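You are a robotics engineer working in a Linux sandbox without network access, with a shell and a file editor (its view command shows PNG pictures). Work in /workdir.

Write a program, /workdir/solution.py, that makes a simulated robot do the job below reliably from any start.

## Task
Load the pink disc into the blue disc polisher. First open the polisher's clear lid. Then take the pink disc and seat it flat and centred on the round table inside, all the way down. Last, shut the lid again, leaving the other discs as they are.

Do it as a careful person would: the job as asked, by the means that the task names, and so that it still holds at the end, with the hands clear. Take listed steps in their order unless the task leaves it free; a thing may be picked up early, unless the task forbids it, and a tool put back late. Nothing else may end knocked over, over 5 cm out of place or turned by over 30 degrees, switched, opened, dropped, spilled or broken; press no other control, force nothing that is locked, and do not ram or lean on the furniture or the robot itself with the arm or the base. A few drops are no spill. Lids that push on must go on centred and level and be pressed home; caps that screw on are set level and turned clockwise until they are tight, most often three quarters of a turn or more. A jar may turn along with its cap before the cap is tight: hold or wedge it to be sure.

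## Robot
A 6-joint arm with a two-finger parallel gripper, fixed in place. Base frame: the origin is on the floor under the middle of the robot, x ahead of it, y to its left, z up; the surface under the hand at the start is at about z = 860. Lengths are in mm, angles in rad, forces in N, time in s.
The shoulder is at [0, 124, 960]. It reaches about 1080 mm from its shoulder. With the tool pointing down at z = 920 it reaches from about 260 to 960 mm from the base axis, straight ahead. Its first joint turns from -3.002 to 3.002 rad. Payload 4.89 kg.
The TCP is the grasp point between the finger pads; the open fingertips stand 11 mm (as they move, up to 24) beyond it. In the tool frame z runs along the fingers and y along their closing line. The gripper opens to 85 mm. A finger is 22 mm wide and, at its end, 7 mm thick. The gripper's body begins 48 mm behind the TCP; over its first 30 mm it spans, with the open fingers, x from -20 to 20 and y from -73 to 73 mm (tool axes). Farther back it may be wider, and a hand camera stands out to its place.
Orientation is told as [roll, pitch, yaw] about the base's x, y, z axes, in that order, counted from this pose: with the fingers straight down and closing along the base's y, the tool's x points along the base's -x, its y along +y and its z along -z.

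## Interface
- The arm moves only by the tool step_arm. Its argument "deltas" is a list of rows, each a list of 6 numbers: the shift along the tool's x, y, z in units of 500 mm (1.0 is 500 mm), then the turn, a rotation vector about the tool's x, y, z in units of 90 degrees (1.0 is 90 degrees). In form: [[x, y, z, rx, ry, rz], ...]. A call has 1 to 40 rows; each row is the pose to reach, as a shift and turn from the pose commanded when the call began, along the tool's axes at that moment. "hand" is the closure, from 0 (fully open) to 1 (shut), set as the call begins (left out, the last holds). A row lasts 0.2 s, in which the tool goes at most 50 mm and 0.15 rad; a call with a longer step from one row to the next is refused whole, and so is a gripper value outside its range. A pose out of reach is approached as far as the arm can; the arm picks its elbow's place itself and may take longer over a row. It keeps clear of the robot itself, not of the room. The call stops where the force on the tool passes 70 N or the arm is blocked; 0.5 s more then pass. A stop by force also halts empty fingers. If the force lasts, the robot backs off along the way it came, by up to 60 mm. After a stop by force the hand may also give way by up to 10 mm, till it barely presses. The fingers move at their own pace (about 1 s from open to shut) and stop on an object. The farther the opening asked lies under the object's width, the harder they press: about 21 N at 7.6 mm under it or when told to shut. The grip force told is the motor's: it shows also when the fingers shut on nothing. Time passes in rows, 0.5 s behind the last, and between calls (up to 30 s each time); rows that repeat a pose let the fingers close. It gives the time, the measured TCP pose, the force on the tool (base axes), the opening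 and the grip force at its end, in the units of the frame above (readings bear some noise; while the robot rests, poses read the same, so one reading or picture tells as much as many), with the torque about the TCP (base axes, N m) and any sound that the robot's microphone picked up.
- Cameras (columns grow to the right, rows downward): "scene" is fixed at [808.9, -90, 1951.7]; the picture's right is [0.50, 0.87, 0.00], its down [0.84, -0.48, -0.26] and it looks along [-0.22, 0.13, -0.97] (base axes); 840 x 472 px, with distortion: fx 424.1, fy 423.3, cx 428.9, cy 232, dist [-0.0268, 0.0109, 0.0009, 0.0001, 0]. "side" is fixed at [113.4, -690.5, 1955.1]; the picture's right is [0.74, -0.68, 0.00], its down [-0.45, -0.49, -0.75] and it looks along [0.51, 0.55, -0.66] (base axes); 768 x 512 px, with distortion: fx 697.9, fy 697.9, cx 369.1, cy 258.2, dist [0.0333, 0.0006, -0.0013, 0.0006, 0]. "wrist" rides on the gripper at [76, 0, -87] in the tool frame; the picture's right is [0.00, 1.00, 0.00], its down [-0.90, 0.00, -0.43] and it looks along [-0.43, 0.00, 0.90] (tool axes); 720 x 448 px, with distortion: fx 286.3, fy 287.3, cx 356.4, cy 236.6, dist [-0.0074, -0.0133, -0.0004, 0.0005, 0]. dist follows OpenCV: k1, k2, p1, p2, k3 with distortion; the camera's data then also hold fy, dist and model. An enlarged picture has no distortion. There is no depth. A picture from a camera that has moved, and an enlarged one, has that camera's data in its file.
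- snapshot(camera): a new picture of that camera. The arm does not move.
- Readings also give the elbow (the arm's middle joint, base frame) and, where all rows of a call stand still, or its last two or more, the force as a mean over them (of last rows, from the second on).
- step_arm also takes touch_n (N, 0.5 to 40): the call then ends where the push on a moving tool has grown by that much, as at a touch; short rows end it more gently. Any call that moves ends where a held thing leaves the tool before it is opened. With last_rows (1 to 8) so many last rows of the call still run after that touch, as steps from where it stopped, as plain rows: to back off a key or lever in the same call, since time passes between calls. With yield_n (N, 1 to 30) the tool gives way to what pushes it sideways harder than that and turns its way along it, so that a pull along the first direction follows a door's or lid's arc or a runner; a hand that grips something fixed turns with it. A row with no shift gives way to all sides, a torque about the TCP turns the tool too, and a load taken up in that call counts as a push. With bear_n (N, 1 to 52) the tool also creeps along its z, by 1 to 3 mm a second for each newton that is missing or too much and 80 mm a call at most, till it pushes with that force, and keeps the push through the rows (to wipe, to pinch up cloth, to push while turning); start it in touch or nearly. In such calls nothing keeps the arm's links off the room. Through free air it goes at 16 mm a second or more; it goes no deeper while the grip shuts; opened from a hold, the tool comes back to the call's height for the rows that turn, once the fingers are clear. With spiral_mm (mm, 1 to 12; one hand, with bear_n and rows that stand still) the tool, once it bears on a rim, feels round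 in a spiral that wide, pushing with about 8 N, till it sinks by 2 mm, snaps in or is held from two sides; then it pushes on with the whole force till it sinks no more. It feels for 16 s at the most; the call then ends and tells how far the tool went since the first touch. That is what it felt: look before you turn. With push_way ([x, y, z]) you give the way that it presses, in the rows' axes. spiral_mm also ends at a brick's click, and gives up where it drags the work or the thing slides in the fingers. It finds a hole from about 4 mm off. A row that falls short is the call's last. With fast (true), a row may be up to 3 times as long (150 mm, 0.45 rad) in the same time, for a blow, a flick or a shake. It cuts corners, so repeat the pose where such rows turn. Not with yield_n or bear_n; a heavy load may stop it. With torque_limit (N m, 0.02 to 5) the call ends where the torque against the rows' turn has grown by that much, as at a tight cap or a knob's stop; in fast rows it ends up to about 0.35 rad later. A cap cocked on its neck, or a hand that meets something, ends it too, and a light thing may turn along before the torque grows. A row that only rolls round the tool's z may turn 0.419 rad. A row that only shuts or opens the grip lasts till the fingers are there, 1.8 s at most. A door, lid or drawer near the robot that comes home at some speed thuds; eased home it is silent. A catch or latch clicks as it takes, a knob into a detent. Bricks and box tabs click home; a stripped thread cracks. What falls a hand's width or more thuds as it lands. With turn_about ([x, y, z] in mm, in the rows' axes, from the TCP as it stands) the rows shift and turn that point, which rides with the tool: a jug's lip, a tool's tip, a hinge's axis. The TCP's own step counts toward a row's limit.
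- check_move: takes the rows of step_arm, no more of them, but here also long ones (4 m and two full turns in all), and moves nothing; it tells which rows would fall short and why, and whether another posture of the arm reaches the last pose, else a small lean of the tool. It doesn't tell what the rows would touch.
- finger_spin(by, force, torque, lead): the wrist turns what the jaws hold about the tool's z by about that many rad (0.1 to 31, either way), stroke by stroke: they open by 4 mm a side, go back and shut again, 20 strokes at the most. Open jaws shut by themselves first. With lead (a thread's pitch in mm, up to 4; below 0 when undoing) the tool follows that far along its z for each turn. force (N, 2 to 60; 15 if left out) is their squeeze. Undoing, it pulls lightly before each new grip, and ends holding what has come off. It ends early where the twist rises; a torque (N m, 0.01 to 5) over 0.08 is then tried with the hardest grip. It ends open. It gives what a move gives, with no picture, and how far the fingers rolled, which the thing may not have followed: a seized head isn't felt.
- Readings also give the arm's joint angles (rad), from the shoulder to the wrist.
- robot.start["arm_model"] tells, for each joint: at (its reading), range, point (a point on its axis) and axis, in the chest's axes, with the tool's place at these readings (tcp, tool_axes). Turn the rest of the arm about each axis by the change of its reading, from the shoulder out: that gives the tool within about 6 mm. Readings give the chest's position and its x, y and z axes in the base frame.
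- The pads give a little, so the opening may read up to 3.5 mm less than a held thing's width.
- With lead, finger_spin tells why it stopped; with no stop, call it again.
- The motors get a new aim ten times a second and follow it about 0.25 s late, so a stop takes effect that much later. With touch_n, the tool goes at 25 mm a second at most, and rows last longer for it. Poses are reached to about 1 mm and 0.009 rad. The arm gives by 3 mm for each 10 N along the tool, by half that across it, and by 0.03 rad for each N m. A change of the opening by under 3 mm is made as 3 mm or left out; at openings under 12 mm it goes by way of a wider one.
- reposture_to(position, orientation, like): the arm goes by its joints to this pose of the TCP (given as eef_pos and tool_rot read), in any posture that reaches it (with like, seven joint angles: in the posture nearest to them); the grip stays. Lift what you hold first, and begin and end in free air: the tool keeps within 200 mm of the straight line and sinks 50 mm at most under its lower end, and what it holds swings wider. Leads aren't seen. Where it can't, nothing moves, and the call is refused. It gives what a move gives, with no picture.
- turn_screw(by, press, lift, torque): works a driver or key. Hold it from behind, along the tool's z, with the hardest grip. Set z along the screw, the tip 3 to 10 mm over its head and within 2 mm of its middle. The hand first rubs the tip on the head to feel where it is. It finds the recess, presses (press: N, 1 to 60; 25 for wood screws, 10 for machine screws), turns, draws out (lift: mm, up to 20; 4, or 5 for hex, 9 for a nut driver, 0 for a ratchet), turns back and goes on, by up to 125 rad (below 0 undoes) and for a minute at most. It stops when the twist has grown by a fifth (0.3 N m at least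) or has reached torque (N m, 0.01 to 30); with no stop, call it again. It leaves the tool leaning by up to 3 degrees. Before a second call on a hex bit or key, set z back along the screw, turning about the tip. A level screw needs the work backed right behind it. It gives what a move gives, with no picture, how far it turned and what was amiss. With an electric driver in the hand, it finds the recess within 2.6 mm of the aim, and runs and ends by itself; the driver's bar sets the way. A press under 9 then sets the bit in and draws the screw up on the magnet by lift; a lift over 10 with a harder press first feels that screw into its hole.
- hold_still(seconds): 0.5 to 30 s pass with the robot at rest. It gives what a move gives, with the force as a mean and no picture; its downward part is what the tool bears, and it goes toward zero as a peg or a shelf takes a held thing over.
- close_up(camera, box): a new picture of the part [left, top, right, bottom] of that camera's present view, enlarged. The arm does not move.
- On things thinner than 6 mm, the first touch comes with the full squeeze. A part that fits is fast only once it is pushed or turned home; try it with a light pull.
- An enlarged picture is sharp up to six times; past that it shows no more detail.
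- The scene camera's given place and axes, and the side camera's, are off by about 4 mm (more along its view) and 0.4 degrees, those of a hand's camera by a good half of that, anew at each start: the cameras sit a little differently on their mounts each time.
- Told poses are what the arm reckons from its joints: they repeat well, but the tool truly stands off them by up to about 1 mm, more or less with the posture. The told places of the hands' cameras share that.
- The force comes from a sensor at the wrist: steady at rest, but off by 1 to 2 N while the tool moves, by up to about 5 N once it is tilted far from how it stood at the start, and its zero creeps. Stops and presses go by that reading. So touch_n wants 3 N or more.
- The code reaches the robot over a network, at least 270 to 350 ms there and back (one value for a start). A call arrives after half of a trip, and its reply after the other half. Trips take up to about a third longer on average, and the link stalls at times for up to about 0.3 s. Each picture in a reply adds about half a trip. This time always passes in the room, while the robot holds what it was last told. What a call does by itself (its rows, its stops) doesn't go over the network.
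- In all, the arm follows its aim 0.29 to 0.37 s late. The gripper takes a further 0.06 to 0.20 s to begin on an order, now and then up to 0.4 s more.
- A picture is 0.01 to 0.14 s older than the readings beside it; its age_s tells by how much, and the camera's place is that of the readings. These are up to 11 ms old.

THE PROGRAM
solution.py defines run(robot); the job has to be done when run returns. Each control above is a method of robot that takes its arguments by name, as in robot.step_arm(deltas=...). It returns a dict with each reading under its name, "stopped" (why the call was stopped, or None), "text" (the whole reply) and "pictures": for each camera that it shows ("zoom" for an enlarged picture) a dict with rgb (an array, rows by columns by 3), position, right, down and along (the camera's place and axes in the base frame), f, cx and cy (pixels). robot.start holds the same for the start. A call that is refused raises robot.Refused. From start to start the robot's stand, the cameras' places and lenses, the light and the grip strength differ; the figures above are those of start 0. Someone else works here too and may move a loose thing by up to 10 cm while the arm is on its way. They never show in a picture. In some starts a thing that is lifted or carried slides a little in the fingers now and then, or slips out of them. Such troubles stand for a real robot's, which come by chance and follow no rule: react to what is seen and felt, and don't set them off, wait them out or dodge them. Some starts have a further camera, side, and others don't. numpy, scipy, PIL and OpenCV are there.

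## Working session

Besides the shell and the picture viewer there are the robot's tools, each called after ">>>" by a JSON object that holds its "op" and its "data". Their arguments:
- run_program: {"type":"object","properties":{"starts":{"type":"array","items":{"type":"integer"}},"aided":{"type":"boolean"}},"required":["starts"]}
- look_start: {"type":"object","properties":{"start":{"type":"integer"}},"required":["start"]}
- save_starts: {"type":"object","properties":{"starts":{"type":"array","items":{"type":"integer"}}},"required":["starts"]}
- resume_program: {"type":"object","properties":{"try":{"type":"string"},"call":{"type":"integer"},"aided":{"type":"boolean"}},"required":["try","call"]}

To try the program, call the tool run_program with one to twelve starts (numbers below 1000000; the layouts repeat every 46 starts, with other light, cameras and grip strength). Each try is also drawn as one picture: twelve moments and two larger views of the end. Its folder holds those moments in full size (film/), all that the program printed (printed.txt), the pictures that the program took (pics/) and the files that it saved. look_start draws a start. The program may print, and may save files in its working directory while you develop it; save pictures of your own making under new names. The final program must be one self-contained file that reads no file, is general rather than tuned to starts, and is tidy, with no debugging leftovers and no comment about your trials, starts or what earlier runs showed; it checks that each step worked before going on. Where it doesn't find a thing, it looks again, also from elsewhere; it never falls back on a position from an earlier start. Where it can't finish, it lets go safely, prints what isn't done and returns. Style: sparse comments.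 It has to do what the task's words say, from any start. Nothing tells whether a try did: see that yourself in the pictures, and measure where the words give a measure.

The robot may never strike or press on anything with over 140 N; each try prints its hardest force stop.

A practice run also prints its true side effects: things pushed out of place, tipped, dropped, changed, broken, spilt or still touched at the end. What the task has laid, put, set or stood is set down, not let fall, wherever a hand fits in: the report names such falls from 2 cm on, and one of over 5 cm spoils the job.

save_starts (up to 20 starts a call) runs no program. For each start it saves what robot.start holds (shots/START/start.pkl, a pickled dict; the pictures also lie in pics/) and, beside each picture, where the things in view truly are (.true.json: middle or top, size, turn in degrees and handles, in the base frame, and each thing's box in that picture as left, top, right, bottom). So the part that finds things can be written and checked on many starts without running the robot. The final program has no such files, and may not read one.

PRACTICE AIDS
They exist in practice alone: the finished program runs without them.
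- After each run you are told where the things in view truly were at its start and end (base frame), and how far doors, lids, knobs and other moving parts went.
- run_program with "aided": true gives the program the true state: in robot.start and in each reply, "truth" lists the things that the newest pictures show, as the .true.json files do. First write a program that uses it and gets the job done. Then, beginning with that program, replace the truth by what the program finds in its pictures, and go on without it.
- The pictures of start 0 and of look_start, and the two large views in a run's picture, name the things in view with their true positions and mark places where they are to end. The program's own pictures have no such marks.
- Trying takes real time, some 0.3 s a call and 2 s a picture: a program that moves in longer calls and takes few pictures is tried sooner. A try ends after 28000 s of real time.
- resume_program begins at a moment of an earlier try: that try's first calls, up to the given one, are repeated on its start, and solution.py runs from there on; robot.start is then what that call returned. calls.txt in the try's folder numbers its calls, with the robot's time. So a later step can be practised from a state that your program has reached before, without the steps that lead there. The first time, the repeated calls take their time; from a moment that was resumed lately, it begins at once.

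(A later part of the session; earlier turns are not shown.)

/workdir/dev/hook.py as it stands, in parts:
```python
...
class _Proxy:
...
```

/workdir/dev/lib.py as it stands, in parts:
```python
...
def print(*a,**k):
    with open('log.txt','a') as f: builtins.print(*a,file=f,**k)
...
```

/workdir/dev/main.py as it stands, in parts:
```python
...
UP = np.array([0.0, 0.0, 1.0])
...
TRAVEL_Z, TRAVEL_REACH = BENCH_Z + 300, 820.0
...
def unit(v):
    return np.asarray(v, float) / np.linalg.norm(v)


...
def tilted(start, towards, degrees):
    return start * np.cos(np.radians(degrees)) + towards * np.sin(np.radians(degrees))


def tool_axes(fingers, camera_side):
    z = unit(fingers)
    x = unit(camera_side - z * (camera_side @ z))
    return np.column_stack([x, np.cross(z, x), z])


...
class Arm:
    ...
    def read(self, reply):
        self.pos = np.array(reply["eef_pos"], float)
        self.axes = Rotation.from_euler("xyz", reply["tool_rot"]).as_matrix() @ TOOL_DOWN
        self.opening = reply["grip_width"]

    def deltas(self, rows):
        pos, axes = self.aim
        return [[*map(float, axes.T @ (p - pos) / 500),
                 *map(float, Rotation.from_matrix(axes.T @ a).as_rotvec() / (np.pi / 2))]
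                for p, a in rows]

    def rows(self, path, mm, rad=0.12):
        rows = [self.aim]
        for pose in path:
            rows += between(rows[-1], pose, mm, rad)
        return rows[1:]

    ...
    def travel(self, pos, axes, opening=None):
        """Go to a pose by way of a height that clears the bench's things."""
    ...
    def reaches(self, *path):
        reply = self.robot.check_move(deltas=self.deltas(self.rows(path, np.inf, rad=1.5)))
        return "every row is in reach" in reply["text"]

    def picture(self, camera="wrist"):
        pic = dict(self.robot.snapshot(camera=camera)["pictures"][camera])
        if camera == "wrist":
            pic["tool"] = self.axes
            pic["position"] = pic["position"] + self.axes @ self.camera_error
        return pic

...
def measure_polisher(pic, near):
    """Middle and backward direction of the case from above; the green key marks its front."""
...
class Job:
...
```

>>> {"op": "resume_program", "data": {"try": "033_start2022", "call": 3}}

```text
start 2022: the program ran to its end; ended at 9 s after 6 calls; force stops 0; side effects: none; picture: runs/034_start2022/film.png
truly, at the start (base frame, mm): disc polisher lid middle [747.0, 153.0, 940.0], turned to -0.0 degrees (shut 0.0, open 100.0); disc middle [832.0, -157.0, 926.0], turned -45.0 degrees; disc polisher well top [750.0, 156.0, 917.0], turned -45.0 degrees; disc middle [769.0, -221.0, 926.0], turned -45.0 degrees; disc middle [801.0, -189.0, 926.0], turned -45.0 degrees; disc polisher clean key middle [709.0, 44.0, 939.0], slid to -0.0 (shut 0.0, open 3.0); disc polisher repair key middle [638.0, 115.0, 939.0], slid to -0.0 (shut 0.0, open 3.0); disc middle [864.0, -126.0, 926.0], turned -45.0 degrees; disc stand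 middle [834.0, -155.0, 880.0], turned -45.0 degrees
truly, at the end (base frame, mm): disc polisher lid middle [747.0, 153.0, 940.0], turned to -0.0 degrees (shut 0.0, open 100.0); disc middle [832.0, -157.0, 926.0], turned -45.0 degrees; disc polisher well top [750.0, 156.0, 917.0], turned -45.0 degrees; disc polisher repair key middle [638.0, 115.0, 939.0], slid to -0.0 (shut 0.0, open 3.0); disc polisher clean key middle [709.0, 44.0, 939.0], slid to -0.0 (shut 0.0, open 3.0); disc copier verify key middle [506.0, 252.0, 1037.0], slid to -0.0 (shut 0.0, open 3.0); disc polisher middle [735.0, 142.0, 897.0], turned -45.0 degrees; disc copier middle [566.0, 368.0, 980.0], turned -45.0 degrees; disc copier upper tray middle [516.0, 318.0, 968.0], slid to 0.0 (shut 0.0, open 150.0); disc polisher plug middle [950.0, 257.0, 955.0], turned -45.0 degrees; disc copier copy key middle [450.0, 308.0, 1037.0], slid to -0.0 (shut 0.0, open 3.0); disc polisher cord middle [900.0, 237.0, 876.0]; disc copier plug middle [752.0, 455.0, 955.0], turned -45.0 degrees; disc copier lower tray middle [516.0, 318.0, 898.0], slid to 0.0 (shut 0.0, open 150.0); disc middle [896.0, -94.0, 926.0], turned -45.0 degrees; disc copier cord middle [717.0, 446.0, 879.0]
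truly, parts that move: disc polisher lid turns from 0 (shut) to 100 (open) degrees: -0 at the start, -0 to -0 on the way, -0 at the end; disc polisher clean key slides from 0 (shut) to 3 (open) mm: -0 at the start, -0 to -0 on the way, -0 at the end; disc polisher repair key slides from 0 (shut) to 3 (open) mm: -0 at the start, -0 to -0 on the way, -0 at the end; disc copier verify key slides from 0 (shut) to 3 (open) mm: -0 at the start, -0 to -0 on the way, -0 at the end; disc copier upper tray slides from 0 (shut) to 150 (open) mm: 0 at the start, 0 to 0 on the way, 0 at the end; disc copier copy key slides from 0 (shut) to 3 (open) mm: -0 at the start, -0 to -0 on the way, -0 at the end; disc copier lower tray slides from 0 (shut) to 150 (open) mm: 0 at the start, 0 to 0 on the way, 0 at the end
(array([735.2, 143.6, 925. ]), array([0.71, 0.7 , 0.  ])) [0.045, 0.414, 0.0, 1.025, 1.44, 1.569, -2.363] yaw (np.float64(2.409), array([-0.,  0.,  0.]))
target yaw (np.float64(-0.790228929730713), array([0., 0., 0.]))
4 [-1.96] would fall short: row 1 (row 1: joint 6 at its end (1 is at the shoulder); short by 52.0 mm and 2.409 rad; another posture of the arm reaches the last pose)
1.5 [ 0.68  1.36 -1.96] would fall short: row 3 (row 3: joint 6 at its end (1 is at the shoulder); short by 11.0 mm and 2.443 rad; another posture of the arm reaches the last pose)
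0.8 [ 0.51  1.02  1.53 -1.96] would fall short: row 4 (row 4: joint 6 at its end (1 is at the shoulder); short by 8.0 mm and 2.443 rad; another posture of the arm reaches the last pose)
0.3 [ 0.19  0.37  0.56  0.74  0.93  1.11  1.3   1.48  1.67  1.85 -1.96] would fall short: row 11 (row 11: joint 6 at its end (1 is at the shoulder); short by 3.0 mm and 2.443 rad; another posture of the arm reaches the last pose)
0.12 [ 0.08  0.15  0.23  0.3   0.38  0.45  0.53  0.6   0.68  0.75  0.83  0.91  0.98  1.06  1.13  1.21  1.28  1.36  1.43  1.51  1.58  1.66  1.73  1.81  1.89  1.96 -1.96] would fall short: row 27 (row 27: joint 6 at its end (1 is at the shoulder); short by 2.0 mm and 2.461 rad; another posture of the arm reaches the last pose)
```

```bash
cd /workdir/dev; python3 - <<'E'
s=open('main.py').read()
def rep(a,b):
    global s
    assert s.count(a)==1,a
    s=s.replace(a,b)
rep('''        pos, axes = self.aim
        return [[*map(float, axes.T @ (p - pos) / 500),
                 *map(float, Rotation.from_matrix(axes.T @ a).as_rotvec() / (np.pi / 2))]
                for p, a in rows]
''','''        """Poses as the robot takes them; a turn runs on past half a circle instead of flipping."""
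        (pos, axes), deltas, last = self.aim, [], np.zeros(3)
        for row_pos, row_axes in rows:
            turn = Rotation.from_matrix(axes.T @ row_axes).as_rotvec()
            if np.linalg.norm(turn - last) > np.pi:
                turn = turn - 2 * np.pi * unit(turn)
            deltas.append(np.r_[axes.T @ (row_pos - pos) / 500, turn / (np.pi / 2)].tolist())
            last = turn
        return deltas
''')
open('main.py','w').write(s)
E
cat main.py hook.py > ../solution.py; cat >> ../solution.py <<'E'

def run(robot):
    robot = _Proxy(robot); job = Job(robot); arm = job.arm
    middle, back = measure_polisher(arm.picture(), np.array([735., 142, 925]))
    side = np.cross(UP, back)
    pose = np.r_[middle[:2], TRAVEL_Z] - 36 * side, tool_axes(-UP, side)
    d = arm.deltas(arm.rows([pose], np.inf, 1.5))
    print(np.array(d)[:, 5], robot.check_move(deltas=d)["text"][:300])
    for bearing in (0, 45, -45, 90, -90):
        out = tilted(np.array([1.0, 0, 0]), np.array([0, 1.0, 0]), bearing)
        pose = 500 * out + UP * (TRAVEL_Z + 130), tool_axes(-UP, -out)
        print(bearing, arm.reaches(pose))
        if bearing in (0, 45, -45):
            try: arm.travel(*pose)
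            except Trouble as t: print(t)
E
cd ../runs; ls 033_start2022/pics/*.png | xargs -n1 basename | head -24 | tr '\n' ' '; sed -n 40,52p 033_start2022/calls.txt | tr '\n' ';'
```

```text
000_scene.png 000_side.png 000_wrist.png 005_wrist.png 009_wrist.png 016_scene.png 021_wrist.png 023_wrist.png 026_wrist.png 030_scene.png 033_wrist.png 036_wrist.png 039_wrist.png 044_scene.png 046_wrist.png 050_wrist.png 056_wrist.png 061_wrist.png 067_scene.png 072_wrist.png 074_wrist.png 077_wrist.png 081_scene.png 084_wrist.png 40 50.1 s check_move;41 54.1 s step_arm;42 54.4 s snapshot;43 59.0 s step_arm;44 60.2 s step_arm;45 60.6 s check_move;46 64.8 s step_arm;47 65.1 s snapshot;48 65.6 s check_move;49 66.1 s check_move;50 67.5 s step_arm;51 67.7 s snapshot;52 68.2 s check_move;xargs: basename: terminated by signal 13
```

>>> {"op": "resume_program", "data": {"try": "033_start2022", "call": 3}}

```text
start 2022: the program ran to its end; ended at 25 s after 12 calls; force stops 0; side effects: none; picture: runs/035_start2022/film.png
truly, at the start (base frame, mm): disc polisher lid middle [747.0, 153.0, 940.0], turned to -0.0 degrees (shut 0.0, open 100.0); disc middle [832.0, -157.0, 926.0], turned -45.0 degrees; disc polisher well top [750.0, 156.0, 917.0], turned -45.0 degrees; disc middle [769.0, -221.0, 926.0], turned -45.0 degrees; disc middle [801.0, -189.0, 926.0], turned -45.0 degrees; disc polisher clean key middle [709.0, 44.0, 939.0], slid to -0.0 (shut 0.0, open 3.0); disc polisher repair key middle [638.0, 115.0, 939.0], slid to -0.0 (shut 0.0, open 3.0); disc middle [864.0, -126.0, 926.0], turned -45.0 degrees; disc stand middle [834.0, -155.0, 880.0], turned -45.0 degrees
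truly, at the end (base frame, mm): disc polisher lid middle [747.0, 153.0, 940.0], turned to -0.0 degrees (shut 0.0, open 100.0); disc middle [832.0, -157.0, 926.0], turned -45.0 degrees; disc polisher well top [750.0, 156.0, 917.0], turned -45.0 degrees
truly, parts that move: disc polisher lid turns from 0 (shut) to 100 (open) degrees: -0 at the start, -0 to -0 on the way, -0 at the end; disc polisher clean key slides from 0 (shut) to 3 (open) mm: -0 at the start, -0 to -0 on the way, -0 at the end; disc polisher repair key slides from 0 (shut) to 3 (open) mm: -0 at the start, -0 to -0 on the way, -0 at the end; disc copier verify key slides from 0 (shut) to 3 (open) mm: -0 at the start, -0 to -0 on the way, -0 at the end; disc copier upper tray slides from 0 (shut) to 150 (open) mm: 0 at the start, 0 to 0 on the way, 0 at the end; disc copier copy key slides from 0 (shut) to 3 (open) mm: -0 at the start, -0 to -0 on the way, -0 at the end; disc copier lower tray slides from 0 (shut) to 150 (open) mm: 0 at the start, 0 to 0 on the way, 0 at the end; slide scanner scan key slides from 0 (shut) to 3 (open) mm: -0 at the start, -0 to -0 on the way, -0 at the end
[0.7 1.4 2. ] every row is in reach
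0 True
45 True
-45 True
90 False
-90 False
```

View /workdir/runs/033_start2022/film.png

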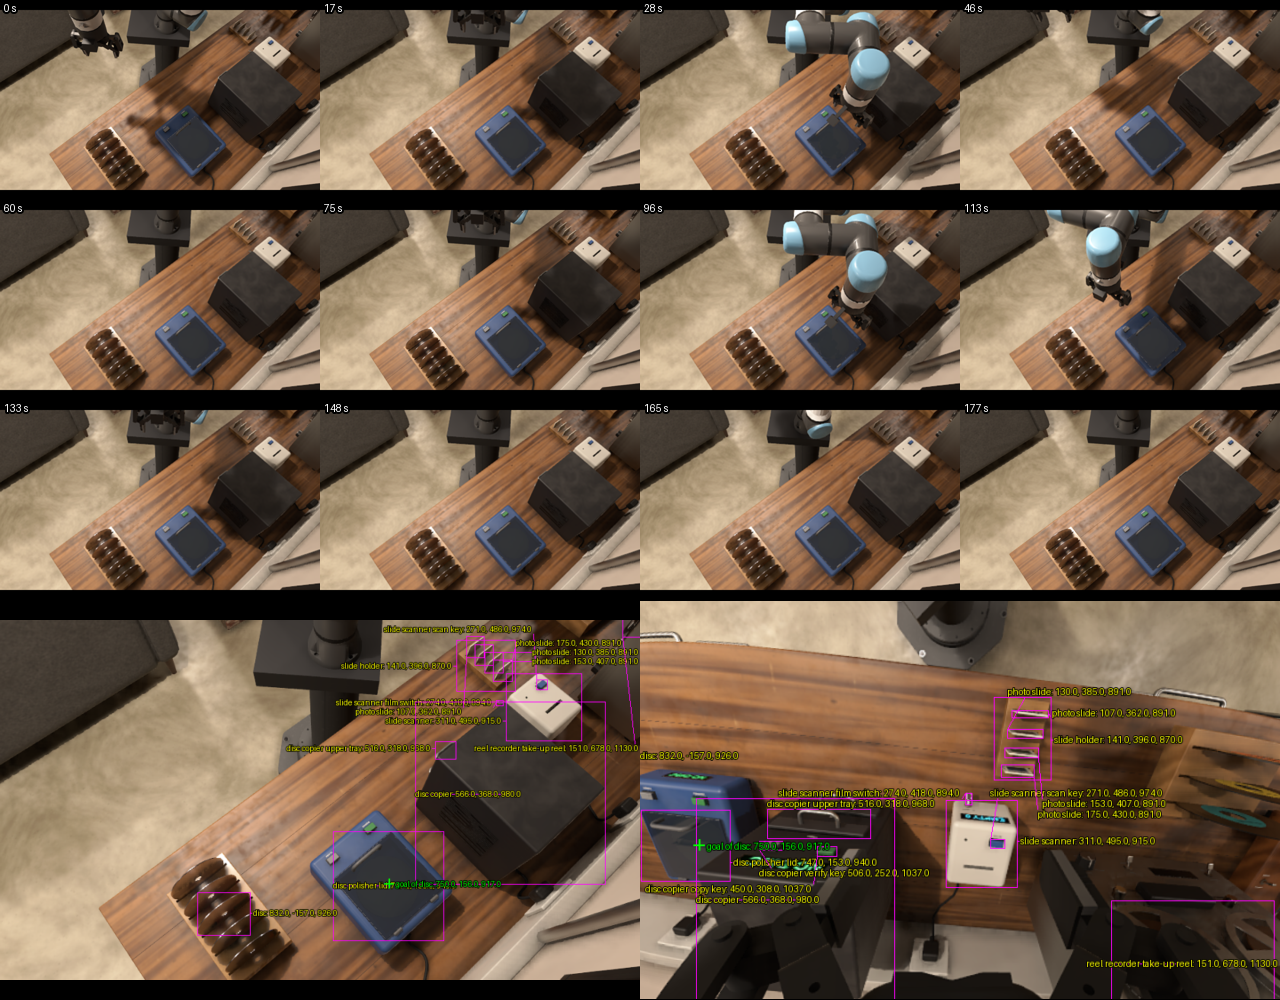

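```bash
cd /workdir/dev; cat main.py
```

```text
"""Open the disc polisher, lay the pink disc on its table and shut the lid."""
import cv2
import numpy as np
from scipy.optimize import least_squares
from scipy.spatial.transform import Rotation

UP = np.array([0.0, 0.0, 1.0])
TOOL_DOWN = np.diag([-1.0, 1.0, -1.0])
CAMERA_OUT = 76.0

BENCH_Z = 860.0
TRAVEL_Z, TRAVEL_REACH = BENCH_Z + 300, 820.0

# The polisher; places are (towards its back, up) from the middle of the table's top.
BODY_LENGTH, BODY_WIDTH, BODY_MIDDLE = 230.0, 190.0, -20.0
TABLE_Z, TABLE_RADIUS, RECESS_HALF = BENCH_Z + 57, 62.0, 68.0
HINGE, BAR = (79.0, 20.0), (-64.0, 49.0)
KEY_Z, KEY_BEARING = TABLE_Z + 24, 155.2
LID_OPEN = 97.0

DISC_RADIUS, LABEL_RADIUS, DISC_THICKNESS = 60.0, 58.8, 2.0
SLOT_FLOOR_Z, RACK_TOP_Z = BENCH_Z + 6, BENCH_Z + 40
# A disc's foot and lean: in a slot, upright on the rack, or against either neighbour.
RESTS = ((SLOT_FLOOR_Z, 0.0), (RACK_TOP_Z, 0.0), (RACK_TOP_Z - 4, 0.52), (RACK_TOP_Z - 4, -0.52))
DEEP_GRIP, RIM_GRIPS = 42.0, (80.0, 76.0, 72.0)
LIFT_Z = RACK_TOP_Z + 226
CENTRED, TOLERATED = 2.3, 4.0


class Trouble(Exception):
    """A step did not work."""


# ---------------------------------------------------------------- geometry

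def unit(v):
    return np.asarray(v, float) / np.linalg.norm(v)


def level(v):
    return unit([v[0], v[1], 0.0])


def tilted(start, towards, degrees):
    return start * np.cos(np.radians(degrees)) + towards * np.sin(np.radians(degrees))


def tool_axes(fingers, camera_side):
    z = unit(fingers)
    x = unit(camera_side - z * (camera_side @ z))
    return np.column_stack([x, np.cross(z, x), z])


def fingertip(opening):
    """How far the fingertips stand beyond the TCP at this opening."""
    return np.sqrt(57.15 ** 2 - (opening / 2 - 5.3) ** 2) - 32.9


def has_tipped(normal):
    return abs(normal[2]) > 0.2


def along_disc(normal, lean):
    """Tool axes in a standing disc's plane, with the fingers leaning sideways."""
    side = np.cross(UP, level(normal))
    down = np.cross(side, normal) if has_tipped(normal) else -UP
    return tool_axes(tilted(down, side, lean), side)


def close_views(centre, normal, lean):
    axes = along_disc(normal, lean)
    return [(centre + axes @ [-20, ahead, -above], axes) for ahead, above in ((110, 150), (35, 118))]


def grasp_path(centre, normal, lean, depth):
    """Poses clear of the disc, on it, half drawn out, upright above its foot, and over its neighbours."""
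    axes, upright = along_disc(normal, lean), along_disc(level(normal), lean)
    side, _, down = along_disc(normal, 0).T
    pos = centre - depth * axes[:, 2]
    high = np.r_[(centre + DISC_RADIUS * down - depth * upright[:, 2])[:2], LIFT_Z - 50]
    top = high + 50 * (UP - np.sign(side @ centre) * side)
    return (pos - (117 - depth) * down, axes), (pos, axes), (pos + 50 * UP, axes), (high, upright), (top, upright)


def yaw_and_lean(axes):
    turn = Rotation.from_matrix(axes @ TOOL_DOWN)
    q = turn.as_quat(canonical=True)
    yaw = 2 * np.arctan2(q[2], q[3])
    return yaw, (Rotation.from_rotvec(-yaw * UP) * turn).as_rotvec()


def between(start, end, mm, rad):
    """Poses up to end, in steps of at most this size; the yaw never passes the wrist's stop."""
    (yaw0, lean0), (yaw1, lean1) = yaw_and_lean(start[1]), yaw_and_lean(end[1])
    angle = np.hypot(yaw1 - yaw0, np.linalg.norm(lean1 - lean0))
    count = max(1, int(np.ceil(max(np.linalg.norm(end[0] - start[0]) / mm, angle / rad))))
    for k in np.arange(1, count + 1) / count:
        turn = (Rotation.from_rotvec((yaw0 + k * (yaw1 - yaw0)) * UP)
                * Rotation.from_rotvec(lean0 + k * (lean1 - lean0)))
        yield start[0] + k * (end[0] - start[0]), turn.as_matrix() @ TOOL_DOWN


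# ---------------------------------------------------------------- arm

class Arm:
    def __init__(self, robot):
        self.robot = robot
        self.camera_error = np.zeros(3)
        self.read(robot.start)
        self.aim = self.pos, self.axes

    def read(self, reply):
        self.pos = np.array(reply["eef_pos"], float)
        self.axes = Rotation.from_euler("xyz", reply["tool_rot"]).as_matrix() @ TOOL_DOWN
        self.opening = reply["grip_width"]

    def deltas(self, rows):
        """Poses as the robot takes them; a turn runs on past half a circle instead of flipping."""
        (pos, axes), deltas, last = self.aim, [], np.zeros(3)
        for row_pos, row_axes in rows:
            turn = Rotation.from_matrix(axes.T @ row_axes).as_rotvec()
            if np.linalg.norm(turn - last) > np.pi:
                turn = turn - 2 * np.pi * unit(turn)
            deltas.append(np.r_[axes.T @ (row_pos - pos) / 500, turn / (np.pi / 2)].tolist())
            last = turn
        return deltas

    def rows(self, path, mm, rad=0.12):
        rows = [self.aim]
        for pose in path:
            rows += between(rows[-1], pose, mm, rad)
        return rows[1:]

    def attempt(self, *path, mm=35.0, opening=None, touch=None, bearing=False):
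        """Follow the poses; False if the arm was stopped or fell short."""
        options = {}
        if opening is not None:
            options["hand"] = float(np.clip(1 - opening / 85, 0, 1))
        if touch is not None:
            options["touch_n"] = touch
        rows = self.rows(path, mm)
        batch = 20 if touch is None else 40
        for i in range(0, len(rows), batch):
            part = rows[i:i + batch]
            reply = self.robot.step_arm(deltas=self.deltas(part), **options)
            self.read(reply)
            pos, axes = part[-1]
            if reply["stopped"] or np.linalg.norm(self.pos - pos) > 7:
                self.aim = self.pos, self.axes
                return False
            if not bearing:
                # Moves are relative, so draw the reckoned aim towards the readings.
                gap = Rotation.from_matrix(self.axes @ axes.T).as_rotvec()
                pos, axes = (pos + self.pos) / 2, Rotation.from_rotvec(gap / 2).as_matrix() @ axes
            self.aim = pos, axes
        return True

    def move(self, *path, **options):
        if not self.attempt(*path, **options):
            raise Trouble("the arm was stopped on its way")

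    def feel(self, pose, mm, touch):
        """Go towards a pose; True if something is met on the way, twice at one place."""
        met = np.full(3, np.inf)
        for _ in range(4):
            if self.attempt(pose, mm=mm, touch=touch):
                return False
            if np.linalg.norm(self.pos - met) < 2:
                break
            met, mm = self.pos, min(mm, 2)
        return True

    def grip(self, opening, bearing=False):
        self.attempt(self.aim, opening=opening, bearing=bearing)

    def travel(self, pos, axes, opening=None):
        """Go to a pose by way of a height that clears the bench's things."""
        here, now = self.aim
        height = max(TRAVEL_Z, pos[2])
        path = [(np.r_[pos[:2], height], axes), (pos, axes)]
        if here[2] < TRAVEL_Z - 10:
            drawn_in = here[:2] * min(1, TRAVEL_REACH / np.linalg.norm(here[:2]))
            upright = Rotation.from_rotvec(yaw_and_lean(now)[0] * UP).as_matrix() @ TOOL_DOWN
            path.insert(0, (np.r_[drawn_in, TRAVEL_Z], upright))
        self.move(*path, opening=opening)

    def reaches(self, *path):
        reply = self.robot.check_move(deltas=self.deltas(self.rows(path, np.inf, rad=1.5)))
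        return "every row is in reach" in reply["text"]

    def picture(self, camera="wrist"):
        pic = dict(self.robot.snapshot(camera=camera)["pictures"][camera])
        if camera == "wrist":
            pic["tool"] = self.axes
            pic["position"] = pic["position"] + self.axes @ self.camera_error
        return pic

    def close_up(self, pixel, half):
        box = [int(v) for v in (*(pixel - half), *(pixel + half))]
        pic = dict(self.robot.close_up(camera="wrist", box=box)["pictures"]["zoom"])
        pic["position"] = pic["position"] + self.axes @ self.camera_error
        return pic


# ---------------------------------------------------------------- vision

def lens(pic):
    matrix = np.array([[pic["f"], 0, pic["cx"]], [0, pic.get("fy", pic["f"]), pic["cy"]], [0, 0, 1]])
    dist = pic.get("dist")
    return matrix, np.zeros(5) if dist is None else np.asarray(dist, float)


def camera_axes(pic):
    return np.column_stack([pic["right"], pic["down"], pic["along"]])


def project(pic, points):
    """Pixels of these points; those far out of view come out negative."""
    matrix, (k1, k2, p1, p2, k3) = lens(pic)
    local = (points - pic["position"]) @ camera_axes(pic)
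    seen = local[..., 2] > 0.5 * np.linalg.norm(local, axis=-1)
    depth = np.where(seen, local[..., 2], np.inf)
    x, y = local[..., 0] / depth, local[..., 1] / depth
    r = x * x + y * y
    gain = 1 + r * (k1 + r * (k2 + r * k3))
    x, y = (x * gain + 2 * p1 * x * y + p2 * (r + 2 * x * x),
            y * gain + p1 * (r + 2 * y * y) + 2 * p2 * x * y)
    pixels = np.stack([x, y], -1) * matrix.diagonal()[:2] + matrix[:2, 2]
    return np.where(seen[..., None], pixels, -9)


def undistort(pic, pixels):
    return cv2.undistortPoints(np.asarray(pixels, float).reshape(-1, 1, 2), *lens(pic))[:, 0]


def at_height(pic, pixel, z):
    ray = camera_axes(pic) @ np.r_[undistort(pic, pixel)[0], 1]
    return pic["position"] + ray * (z - pic["position"][2]) / min(ray[2], -1e-3)


def colour_mask(pic, colour):
    r, g, b = np.moveaxis(cv2.GaussianBlur(np.asarray(pic["rgb"], np.float32), (0, 0), 0.7), 2, 0)
    if colour == "blue":
        mask = (b > 1.2 * r + 3) & (b > 1.1 * g)
    elif colour == "green":
        mask = (g > 1.2 * r + 5) & (g > 1.15 * b + 5)
    elif colour == "yellow":
        mask = (g - b > 0.22 * r + 4) & (g > 0.68 * r) & (r > 0.8 * g)
    else:
        mask = (r - g > 0.2 * r + 8) & (b - g > -0.05 * r) & (r > 1.12 * b)
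    return mask.astype(np.uint8)


def blobs(mask, least):
    """The pixels of each connected patch, largest first."""
    count, labels, stats, _ = cv2.connectedComponentsWithStats(mask)
    order = 1 + np.argsort(-stats[1:, cv2.CC_STAT_AREA])
    return [np.argwhere(labels == i)[:, ::-1] for i in order[:8] if stats[i, cv2.CC_STAT_AREA] >= least]


def mask_near(pic, colour, centre, radius):
    """A colour's mask within the image of a ball."""
    eye = centre - pic["position"]
    right = unit(np.cross(eye, pic["down"]))
    down = unit(np.cross(eye, right))
    pixels = project(pic, np.array([centre + radius * tilted(right, down, a) for a in range(0, 360, 15)]))
    pixels = pixels[(pixels != -9).any(1)].astype(np.int32)
    ball = np.zeros(pic["rgb"].shape[:2], np.uint8)
    if len(pixels) > 2:
        cv2.fillConvexPoly(ball, cv2.convexHull(pixels), 1)
    return ball & colour_mask(pic, colour)


def patch_near(pic, colour, centre, radius, least=150, gap=1):
    mask = cv2.morphologyEx(mask_near(pic, colour, centre, radius), cv2.MORPH_OPEN, np.ones((3, 3)))
    found = blobs(cv2.morphologyEx(mask, cv2.MORPH_CLOSE, np.ones((1, gap))), least)
    if not found:
        return None
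    # Leave out the dim glow that a coloured thing throws on its surroundings.
    brightness = pic["rgb"][found[0][:, 1], found[0][:, 0]].max(1)
    return found[0][brightness > 0.3 * np.percentile(brightness, 80)]


def plan_view(pic, colour, middle, half, step):
    """A colour's mask mapped onto a level square, and that square's points."""
    span = np.arange(-half, half + step / 2, step)
    x, y = np.meshgrid(span, span)
    points = middle + np.stack([x, y, 0 * x], -1)
    pixels = project(pic, points).astype(np.float32)
    mask = colour_mask(pic, colour).astype(np.float32)
    return cv2.remap(mask, pixels[..., 0], pixels[..., 1], cv2.INTER_LINEAR), points


def spot_polisher(pic):
    """The rough middle and backward direction of the blue case, or None."""
    view, points = plan_view(pic, "blue", np.array([300, 0, TABLE_Z + 8]), 800, 5)
    x, y = np.meshgrid(np.arange(-190, 191, 5.0), np.arange(-190, 191, 5.0))
    best, found = 0.4, None
    for yaw in np.radians(np.arange(0, 360, 6)):
        along, across = x * np.cos(yaw) + y * np.sin(yaw), y * np.cos(yaw) - x * np.sin(yaw)
        outside = np.maximum(abs(along) - BODY_LENGTH / 2, abs(across) - BODY_WIDTH / 2)
        deck = (outside < 0) & (np.maximum(abs(along + BODY_MIDDLE), abs(across)) > RECESS_HALF + 10)
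        around = (outside > 10) & (outside < 45)
        kernel = (deck / deck.sum() - 0.7 * around / around.sum()).astype(np.float32)
        score = cv2.filter2D(view, -1, kernel, borderType=cv2.BORDER_CONSTANT)
        peak = np.unravel_index(score.argmax(), score.shape)
        if score[peak] > best:
            best, found = score[peak], (points[peak], np.array([np.cos(yaw), np.sin(yaw), 0]))
    return found


def measure_polisher(pic, near):
    """Middle and backward direction of the case from above; the green key marks its front."""
    middle, half = np.r_[near[:2], TABLE_Z + 8], 220
    view, _ = plan_view(pic, "blue", middle, half, 1)
    case = blobs(cv2.morphologyEx((view > 0.5).astype(np.uint8), cv2.MORPH_OPEN, np.ones((3, 3))), 5000)
    if not case:
        return None
    corners = cv2.boxPoints(cv2.minAreaRect(case[0].astype(np.float32))) - half
    short, long = sorted([corners[1] - corners[0], corners[2] - corners[1]], key=np.linalg.norm)
    if abs(np.linalg.norm(long) - BODY_LENGTH) > 18 or abs(np.linalg.norm(short) - BODY_WIDTH) > 18:
        return None
    centre, back = np.r_[corners.mean(0), 0], level(long)
    view, _ = plan_view(pic, "green", middle, half, 1)
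    for patch in blobs((view > 0.5).astype(np.uint8), 100):
        key = np.r_[patch.mean(0) - half, 0] - centre
        if 70 < abs(key @ back) < 112 and 30 < abs(np.cross(key, back)[2]) < 75:
            return middle + centre, -np.sign(key @ back) * back
    return None


def outline(pic, pixels):
    """A patch's outline, as the camera's place and the normals of planes that touch it."""
    hull = cv2.convexHull(pixels.astype(np.int32))[:, 0]
    angles = np.linspace(0, 2 * np.pi, 60, endpoint=False)
    ways = np.column_stack([np.cos(angles), np.sin(angles)])
    reach = undistort(pic, hull) @ ways.T
    ends = hull[reach.argmax(0)]
    inside = ((ends > 1) & (ends < np.array(pic["rgb"].shape[1::-1]) - 2)).all(1)
    normals = np.column_stack([ways, -reach.max(0)])[inside] @ camera_axes(pic).T
    return pic["position"], normals / np.linalg.norm(normals, axis=1, keepdims=True)


def overhang(view, centre, normal, radius):
    """How far a circle sticks out through each plane of an outline."""
    eye, planes = view
    return planes @ (centre - eye) + radius * np.sqrt(np.maximum(1 - (planes @ normal) ** 2, 1e-9))


def fit_standing(views, near, normal):
    """Centre, label normal and fit quality of a partly hidden disc, in the likeliest of its rests."""
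    def pose(p):
        return p[:3], tilted(np.array([np.cos(p[3]), np.sin(p[3]), 0]), UP, np.degrees(p[4]))

    def misses(p):
        return np.concatenate([overhang(view, *pose(p), LABEL_RADIUS) for view in views])
< truncated lines 358-461 >
....picture()
            arm.move(clear)
            patch = patch_near(pic, "yellow", self.table, 110, least=3000)
            if patch is None:
                raise Trouble("the table is not in sight")
            looks.append((pic["tool"], *outline(pic, patch)))

        def residuals(p):
            return np.concatenate([overhang((eye + axes @ p[2:], planes), np.r_[p[:2], TABLE_Z], UP, TABLE_RADIUS)
                                   for axes, eye, planes in looks])

        fit = least_squares(residuals, np.r_[self.table[:2], 0, 0, 0], loss="soft_l1", f_scale=0.5)
        if np.median(abs(fit.fun)) > 1.2 or np.linalg.norm(fit.x[2:]) > 14:
            raise Trouble("the table could not be measured")
        self.place_polisher(fit.x, self.back)
        arm.camera_error = arm.camera_error + fit.x[2:]

    def look_inside(self, colour, opening=None):
        """A picture of the table or of the disc lying flat on it, and that thing's middle; else None.

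        If it is farther off than the recess allows, the polisher has been moved."""
        radius, height, play = (TABLE_RADIUS, 0, 4) if colour == "yellow" else (LABEL_RADIUS, DISC_THICKNESS, 12)
        guess, corner = self.table, self.left - self.back
        for side in (corner, corner, -self.back, self.left):
            self.arm.move((guess + 217 * UP, tool_axes(-UP, side)), opening=opening)
            pic = self.arm.picture()
            patch = patch_near(pic, colour, guess, 170, least=1500, gap=11)
            if patch is None:
                continue
            seen = at_height(pic, patch.mean(0), TABLE_Z)
            centre = fit_lying(outline(pic, patch), seen + height * UP, radius)
            if np.linalg.norm(seen - guess) > 20:
                guess = seen
            elif centre is not None:
                break
        else:
            return None
        if np.linalg.norm((centre - self.table)[:2]) > play:
            key = patch_near(pic, "green", centre, 160, least=60)
            if key is None:
                raise Trouble("the polisher has been moved")
            spoke = level(at_height(pic, key.mean(0), KEY_Z) - centre)
            self.place_polisher(centre, tilted(spoke, np.cross(spoke, UP), KEY_BEARING))
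        return pic, centre

    # ---- the lid

    def at_bar(self, angle, away=0.0):
        """The hand on the lid's bar, which rolls in the pads. Its sideways lean saves reach."""
        swing = Rotation.from_rotvec(np.radians(angle) * self.left)
        bar = (self.table + HINGE[0] * self.back + HINGE[1] * UP
               + swing.apply((BAR[0] - HINGE[0]) * self.back + (BAR[1] - HINGE[1]) * UP))
        fingers = tilted(tilted(self.back, -UP, 55 + 0.37 * angle), -self.left, 28)
        return bar - (14 + away) * fingers, tool_axes(fingers, self.left)

    def before_lid(self):
        pos, axes = self.at_bar(self.lid_angle, 45)
        return np.r_[(pos - 130 * self.back)[:2], max(pos[2], TRAVEL_Z - 40)], axes

    def angle_in_hand(self):
        spoke = self.arm.pos + 14 * self.arm.axes[:, 2] - self.table - HINGE[0] * self.back - HINGE[1] * UP
        shut = np.arctan2(BAR[1] - HINGE[1], HINGE[0] - BAR[0])
        return max(np.degrees(np.arctan2(spoke[2], -spoke @ self.back) - shut), 0)

    def has_bar(self):
        return 5 < self.arm.opening < 11.5

    def leave_bar(self, angle):
        self.arm.grip(21, bearing=True)
        self.arm.move(self.at_bar(angle, 45), mm=10)

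    def take_bar(self):
        arm = self.arm
        arm.move(self.before_lid(), self.at_bar(self.lid_angle, 45), opening=21)
        for angle in self.lid_angle + np.array([0, 3, -4, -8] if self.lid_angle > 8 else [0]):
            arm.move(self.at_bar(angle, 40))
            if not arm.feel(self.at_bar(angle), mm=5, touch=6):
                arm.grip(4, bearing=True)
                if self.has_bar():
                    self.lid_angle = angle
                    return
            self.leave_bar(angle)
        arm.move(self.before_lid())
        raise Trouble("the lid's handle could not be gripped")

    def turn_lid(self, end, tolerance):
        arm = self.arm
        self.take_bar()
        angles = np.linspace(self.lid_angle, max(end, 3), int(abs(end - self.lid_angle) / 3) + 2)[1:]
        if arm.attempt(*map(self.at_bar, angles), bearing=True) and end == 0:
            arm.attempt(self.at_bar(0), self.at_bar(-1), mm=1.5, touch=6, bearing=True)
        held, self.lid_angle = self.has_bar(), self.angle_in_hand()
        self.leave_bar(self.lid_angle)
        arm.move(self.before_lid())
        if not held or abs(self.lid_angle - end) > tolerance:
            raise Trouble("the lid did not follow the hand")

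    def open_lid(self):
        if self.lid_angle < 5:
            self.find_polisher()
        if self.lid_angle < LID_OPEN - 6:
            self.turn_lid(LID_OPEN, 6)
        self.measure_table()

    def shut_lid(self):
        if self.lid_angle > LID_OPEN - 6 and self.look_inside("pink") is None:
            raise Trouble("the pink disc is no longer seen on the table")
        self.turn_lid(0, 2)

    # ---- taking the disc

    def search_disc(self):
        """Rough poses of pink discs, seen from the bench's front."""
        for across, ahead, lower, pitch in ((-220, -300, 0, 10), (-220, -330, 80, 45), (-50, -380, 0, 10),
                                            (-380, -380, 0, 10), (150, -280, 0, 10)):
            pose = (np.r_[(self.table + across * self.left + ahead * self.back)[:2], TRAVEL_Z - lower],
                    tool_axes(tilted(-UP, self.back, pitch), -self.back))
            if not self.arm.reaches(pose):
                continue
            self.arm.travel(*pose, opening=24)
            pic = self.arm.picture()
            for patch in blobs(colour_mask(pic, "pink"), 400):
                near = at_height(pic, patch.mean(0), RACK_TOP_Z + 60)
                if np.linalg.norm(near[:2]) > 1100:
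                    continue
                centre, normal, quality = fit_standing([outline(pic, patch)], near, -self.back)
                if quality > 0.3 and np.linalg.norm(centre - near) < 110:
                    yield centre, normal

    def grasp_lean(self, centre, normal):
        """The least sideways lean of the fingers that brings the disc's faces within reach, or None."""
        if abs(normal[2]) > 0.7:
            return None
        outwards = centre + 4 * level(centre)
        depth = RIM_GRIPS[0] if has_tipped(normal) else DEEP_GRIP
        for lean in np.sign(np.cross(UP, normal) @ centre) * np.array([0, 15, 30]):
            if self.arm.reaches(*close_views(outwards, normal, lean), *grasp_path(outwards, normal, lean, depth)):
                return lean
        return None

    def locate_disc(self, centre, normal):
        """The disc's pose from two close views, the last just before the grasp; None if unsure."""
        views = []
        for _ in range(6):
            lean = self.grasp_lean(centre, normal)
            if lean is None:
                return None
            self.arm.move(close_views(centre, normal, lean)[len(views)])
            pic = self.arm.picture()
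            patch = patch_near(pic, "pink", centre, 150)
            if patch is None:
                return None
            views.append(outline(pic, patch))
            guess = centre
            centre, normal, quality = fit_standing(views, guess, normal)
            if quality < 0.35 or np.linalg.norm(centre - guess) > 15:
                views = []
            elif len(views) == 2:
                return centre - normal * DISC_THICKNESS / 2, normal, lean
        return None

    def holds_disc(self):
        return 0.5 < self.arm.opening < 2.8

    def grip_disc(self, centre, normal, lean):
        """Grip the disc by its faces. One that leans on its neighbour offers only its rim."""
        arm, depths = self.arm, RIM_GRIPS
        if not has_tipped(normal):
            # The fingers stand it upright in its slot.
            centre, depths = centre + level(normal) * normal[2] * 35, [DEEP_GRIP]
        paths = [grasp_path(centre, normal, lean, depth) for depth in depths]
        arm.move(paths[0][0], opening=24)
        for path in paths:
            if arm.feel(path[1], mm=5, touch=5) and np.linalg.norm(arm.pos - path[1][0]) > 8:
                break
            arm.grip(0)
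            if self.holds_disc():
                self.grasp = path
                return True
            empty = arm.opening < 1
            arm.grip(24)
            if not empty:
                break
        arm.move(paths[0][0], mm=15)
        return False

    def draw_disc(self):
        arm = self.arm
        _, _, half_out, high, top = self.grasp
        lifted = arm.attempt(half_out, mm=12) and self.holds_disc() and arm.attempt(high, top, mm=25)
        if not self.holds_disc():
            arm.grip(24)
            arm.attempt(high, top, mm=15)
            return False
        if not lifted:
            raise Trouble("the pink disc could not be drawn out")
        return True

    def take_disc(self):
        for centre, normal in self.search_disc():
            found = self.locate_disc(centre, normal)
            if found is not None:
                return self.grip_disc(*found) and self.draw_disc()
        raise Trouble("the pink disc was not found")

    # ---- laying the disc in

    def lay_disc(self):
        """Stand the disc on the table, tip it, and let it down on the lower finger.

        The hand cannot lie level in the recess, but one finger fits into a corner of it."""
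        arm = self.arm
        if self.look_inside("yellow") is None:
            raise Trouble("the table is not in sight")
        inward = unit(self.back + self.left)
        side = np.cross(UP, inward)

        def fingers(pitch):
            return tilted(inward, -UP, pitch)

        def by_rim(forward, height, pitch, length):
            rim = self.table + forward * inward + height * UP
            return rim - length * fingers(pitch), tool_axes(fingers(pitch), side)

        def by_finger(forward, height, pitch, opening):
            axes = tool_axes(fingers(pitch), side)
            tip = self.table + forward * inward + height * UP
            return tip - fingertip(opening) * axes[:, 2] + opening / 2 * axes[:, 1], axes

        # The disc may have slid in the fingers: the touch tells how far it stands out.
        longest = 2 * DISC_RADIUS + fingertip(0)
        arm.move(by_rim(10, 4, 90, longest))
        if not (arm.feel(by_rim(10, -15, 90, DEEP_GRIP + DISC_RADIUS), mm=2, touch=4) and self.holds_disc()):
            raise Trouble("the pink disc was not felt on the table")
        length = arm.pos[2] - TABLE_Z

        landing, pitch = 55.5, 45.0
        tipping = [by_rim(10 + (landing - 10) * k, 3, 90 + (pitch - 90) * k, length)
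                   for k in np.linspace(0, 1, 11)]
        arm.attempt(*tipping, by_rim(landing, 1.2, pitch, length))
        arm.grip(8)

        def under_rim(slope, pitch, overlap, opening):
            tip = (np.array([landing, 0]) + 2 * DISC_RADIUS * tilted(np.array([-1, 0]), np.array([0, 1]), slope)
                   + overlap * tilted(np.array([1, 0]), np.array([0, -1]), pitch))
            return by_finger(*tip, pitch, opening)

        overlap = min(14.0, longest - length)
        arm.move(under_rim(pitch - 2, pitch, overlap, 8), mm=5)
        arm.grip(32)
        arm.move(under_rim(25, 47, overlap, 32), under_rim(15, 50, overlap, 32),
                 by_finger(-57, 9, 58, 32), by_finger(-59.7, 3.5, 72, 32), mm=4)
        arm.move(by_finger(-66, 3.5, 72, 32), mm=2)
        arm.move(by_finger(-72, 30, 72, 32), by_rim(0, 0, 90, 125))

    def disc_offset(self):
        """How far the disc lies from the table's middle; None unless it lies flat on it."""
        seen = self.look_inside("pink", opening=32)
        if seen is None:
            return None
        pic, centre = seen
        return fit_offset(self.arm.close_up(project(pic, centre), 80), centre)

    def nudge_disc(self, offset):
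        """From the nearest corner of the recess, push the disc in until the shut fingers meet the table's rim."""
        arm = self.arm
        corners = [unit(a * self.back + b * self.left) for a in (1, -1) for b in (1, -1)]
        corner = max(corners, key=lambda c: c @ offset)
        side = np.cross(UP, corner)
        axes = tool_axes(tilted(-UP, corner, 20), -side * np.sign(side @ self.back))
        inner_edge = fingertip(0) * axes[:, 2] - 7 * tilted(corner, UP, 20)

        def at(radius, height):
            return self.table + radius * corner + height * UP - inner_edge, axes

        start = min(DISC_RADIUS + offset @ corner + 4, 69)
        arm.move(at(30, 90), at(start, 25), opening=0)
        arm.feel(at(start, -2), mm=3, touch=4)
        arm.attempt(at(DISC_RADIUS, -2), mm=0.7, touch=5)
        arm.move(at(start, 2), mm=2)
        arm.move(at(start, 30), at(30, 90))

    def load_disc(self):
        offset = self.disc_offset() if self.disc_taken else None
        if offset is None:
            if not any(self.take_disc() for _ in range(6)):
                raise Trouble("the pink disc could not be taken")
            self.disc_taken = True
            self.lay_disc()
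            offset = self.disc_offset()
        for _ in range(3):
            if offset is None or np.linalg.norm(offset) < CENTRED:
                break
            self.nudge_disc(offset)
            offset = self.disc_offset()
        if offset is None:
            raise Trouble("the pink disc does not lie flat on the table")
        if np.linalg.norm(offset) > TOLERATED:
            raise Trouble("the pink disc lies off the table's middle")

    def let_go(self):
        """Put a held disc back where it came from, open the hand and draw it clear."""
        arm = self.arm
        if self.grasp is not None and self.holds_disc():
            _, (pos, axes), _, high, top = self.grasp
            if np.linalg.norm((arm.pos - pos)[:2]) > 60:
                arm.attempt((np.r_[arm.pos[:2], LIFT_Z], arm.axes), top)
            arm.attempt(high)
            arm.feel((pos - 3 * UP, axes), mm=3, touch=4)
        arm.grip(max(arm.opening, 24))
        if arm.pos[2] < TRAVEL_Z - 60:
            arm.attempt((arm.pos - 45 * arm.axes[:, 2], arm.axes), mm=10)
            arm.attempt((np.r_[arm.pos[:2], max(arm.pos[2], TRAVEL_Z - 60)], arm.axes))


def run(robot):
    job = Job(robot)
    steps = [("open the lid", job.open_lid), ("seat the pink disc", job.load_disc), ("shut the lid", job.shut_lid)]
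    for index, (_, step) in enumerate(steps):
        for _ in range(3):
            try:
                step()
                break
            except (Trouble, robot.Refused) as trouble:
                reason = str(trouble)
                job.let_go()
        else:
            print(f"Not done: {', '.join(name for name, _ in steps[index:])} ({reason}).")
            return
```

```bash
cd /workdir/dev; sed -n 350,470p main.py
```

```text
def fit_standing(views, near, normal):
    """Centre, label normal and fit quality of a partly hidden disc, in the likeliest of its rests."""
    def pose(p):
        return p[:3], tilted(np.array([np.cos(p[3]), np.sin(p[3]), 0]), UP, np.degrees(p[4]))

    def misses(p):
        return np.concatenate([overhang(view, *pose(p), LABEL_RADIUS) for view in views])

    def residuals(p, scale, foot, lean):
        miss = misses(p)
        # Where the disc is hidden it sticks out of its outline, which must cost little.
        miss = np.where(miss > 0, scale * np.tanh(miss / scale), miss / np.sqrt(1 + abs(miss) / 2))
        return np.r_[miss, (p[2] - DISC_RADIUS * np.cos(p[4]) - foot) / 2, (p[3] - yaw) * 2, (p[4] - lean) * 10]

    yaw, fits = np.arctan2(normal[1], normal[0]), []
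    for foot, lean in RESTS:
        fit = np.r_[near[:2], foot + DISC_RADIUS * np.cos(lean), yaw, lean]
        for scale in (8, 3, 1.2):
            fit = least_squares(residuals, fit, args=(scale, foot, lean), x_scale=[1, 1, 1, 0.02, 0.02]).x
        centre, face = pose(fit)
        faces_us = all(face @ (eye - centre) > 0 for eye, _ in views)
        quality = faces_us * np.mean(abs(misses(fit)) < 1.5)
        fits.append((centre, face, quality if foot == SLOT_FLOOR_Z else 0.9 * quality))
    return max(fits, key=lambda fit: fit[2])


def fit_lying(view, centre, radius):
    """Centre of a circle that lies flat at the height of the given one, else None."""
    fit = least_squares(lambda p: overhang(view, p, UP, radius), centre, loss="soft_l1", f_scale=0.5)
    if np.median(abs(fit.fun)) > 1 or abs(fit.x[2] - centre[2]) > 11:
        return None
    eye = view[0]
    return eye + (fit.x - eye) * (centre[2] - eye[2]) / (fit.x[2] - eye[2])


def fit_offset(pic, near):
    """How far the lying disc is from the table's middle, by the rim that shows around it."""
    label = patch_near(pic, "pink", near, 80)
    if label is None:
        return None
    rim = np.argwhere(cv2.morphologyEx(mask_near(pic, "yellow", near, 74), cv2.MORPH_OPEN, np.ones((2, 2))))
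    disc, both = outline(pic, label), outline(pic, np.vstack([label, rim[:, ::-1]]))

    def residuals(p):
        centre, table = p[:3], p[:3] - np.r_[p[3:], DISC_THICKNESS]
        outer = np.maximum(overhang(both, table, UP, TABLE_RADIUS), overhang(both, centre, UP, LABEL_RADIUS))
        return np.r_[overhang(disc, centre, UP, LABEL_RADIUS), outer]

    return np.r_[least_squares(residuals, np.r_[near, 0, 0], loss="soft_l1", f_scale=0.3).x[3:], 0]


# ---------------------------------------------------------------- the job

class Job:
    def __init__(self, robot):
        self.robot = robot
        self.arm = Arm(robot)
        self.table = self.back = self.left = None
        self.lid_angle = 0.0
        self.grasp = None
        self.disc_taken = False

    # ---- finding the polisher

    def place_polisher(self, table, back):
        self.table, self.back = np.r_[table[:2], TABLE_Z], level(back)
        self.left = np.cross(UP, self.back)

    def overviews(self):
        yield from self.robot.start["pictures"].values()
        for bearing in (0, 45, -45, 90, -90):
            out = tilted(np.array([1.0, 0, 0]), np.array([0, 1.0, 0]), bearing)
            self.arm.travel(500 * out + UP * (TRAVEL_Z + 130), tool_axes(-UP, -out), opening=85)
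            yield self.arm.picture("scene")
            yield self.arm.picture()

    def view_polisher(self, middle, back):
        """Look from opposite sides; the mean of two views is free of the hand camera's error."""
        centred = False
        for turn in (-1, 1, -1, 1, -1):
            side = turn * np.cross(UP, back)
            pose = np.r_[middle[:2], TRAVEL_Z] - 36 * side, tool_axes(-UP, side)
            if not self.arm.reaches(pose):
                return False
            self.arm.travel(*pose, opening=85)
            found = measure_polisher(self.arm.picture(), middle)
            if found is None:
                return False
            shift = np.linalg.norm((found[0] - middle)[:2])
            if centred and shift < 18:
                back = unit(back + found[1])
                self.place_polisher((middle + found[0]) / 2 - BODY_MIDDLE * back, back)
                return True
            (middle, back), centred = found, shift < 30
        return False

    def find_polisher(self):
        for pic in self.overviews():
            rough = spot_polisher(pic)
            if rough is not None and self.view_polisher(*rough):
                return
        raise Trouble("the polisher was not found")

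    def measure_table(self):
        """Views from opposite sides give the table's middle and the hand camera's own error."""
        arm, looks = self.arm, []
        for side in (self.left, -self.left):
            axes = tool_axes(-UP, side)
            clear = self.table - 60 * self.back + 190 * UP, axes
            arm.move(clear, (self.table + 125 * UP - (CAMERA_OUT - 30) * side, axes))
            pic = arm.picture()
            arm.move(clear)
            patch = patch_near(pic, "yellow", self.table, 110, least=3000)
            if patch is None:
                raise Trouble("the table is not in sight")
            looks.append((pic["tool"], *outline(pic, patch)))

        def residuals(p):
            return np.concatenate([overhang((eye + axes @ p[2:], planes), np.r_[p[:2], TABLE_Z], UP, TABLE_RADIUS)
                                   for axes, eye, planes in looks])
```

```bash
cd /workdir/dev; cp main.py main_v5.py
python3 - <<'E'
s=open('main.py').read()
s=s.replace("for bearing in (0, 45, -45, 90, -90):","for bearing in (0, 45, -45):")
open('main.py','w').write(s)
E
diff main_v5.py main.py; cp main.py ../solution.py; python3 -c "
import ast;ast.parse(open('/workdir/solution.py').read());print('ok')"; grep -n "print\|open(" ../solution.py
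```

```text
420c420
<         for bearing in (0, 45, -45, 90, -90):
---
>         for bearing in (0, 45, -45):
ok
787:            print(f"Not done: {', '.join(name for name, _ in steps[index:])} ({reason}).")
```

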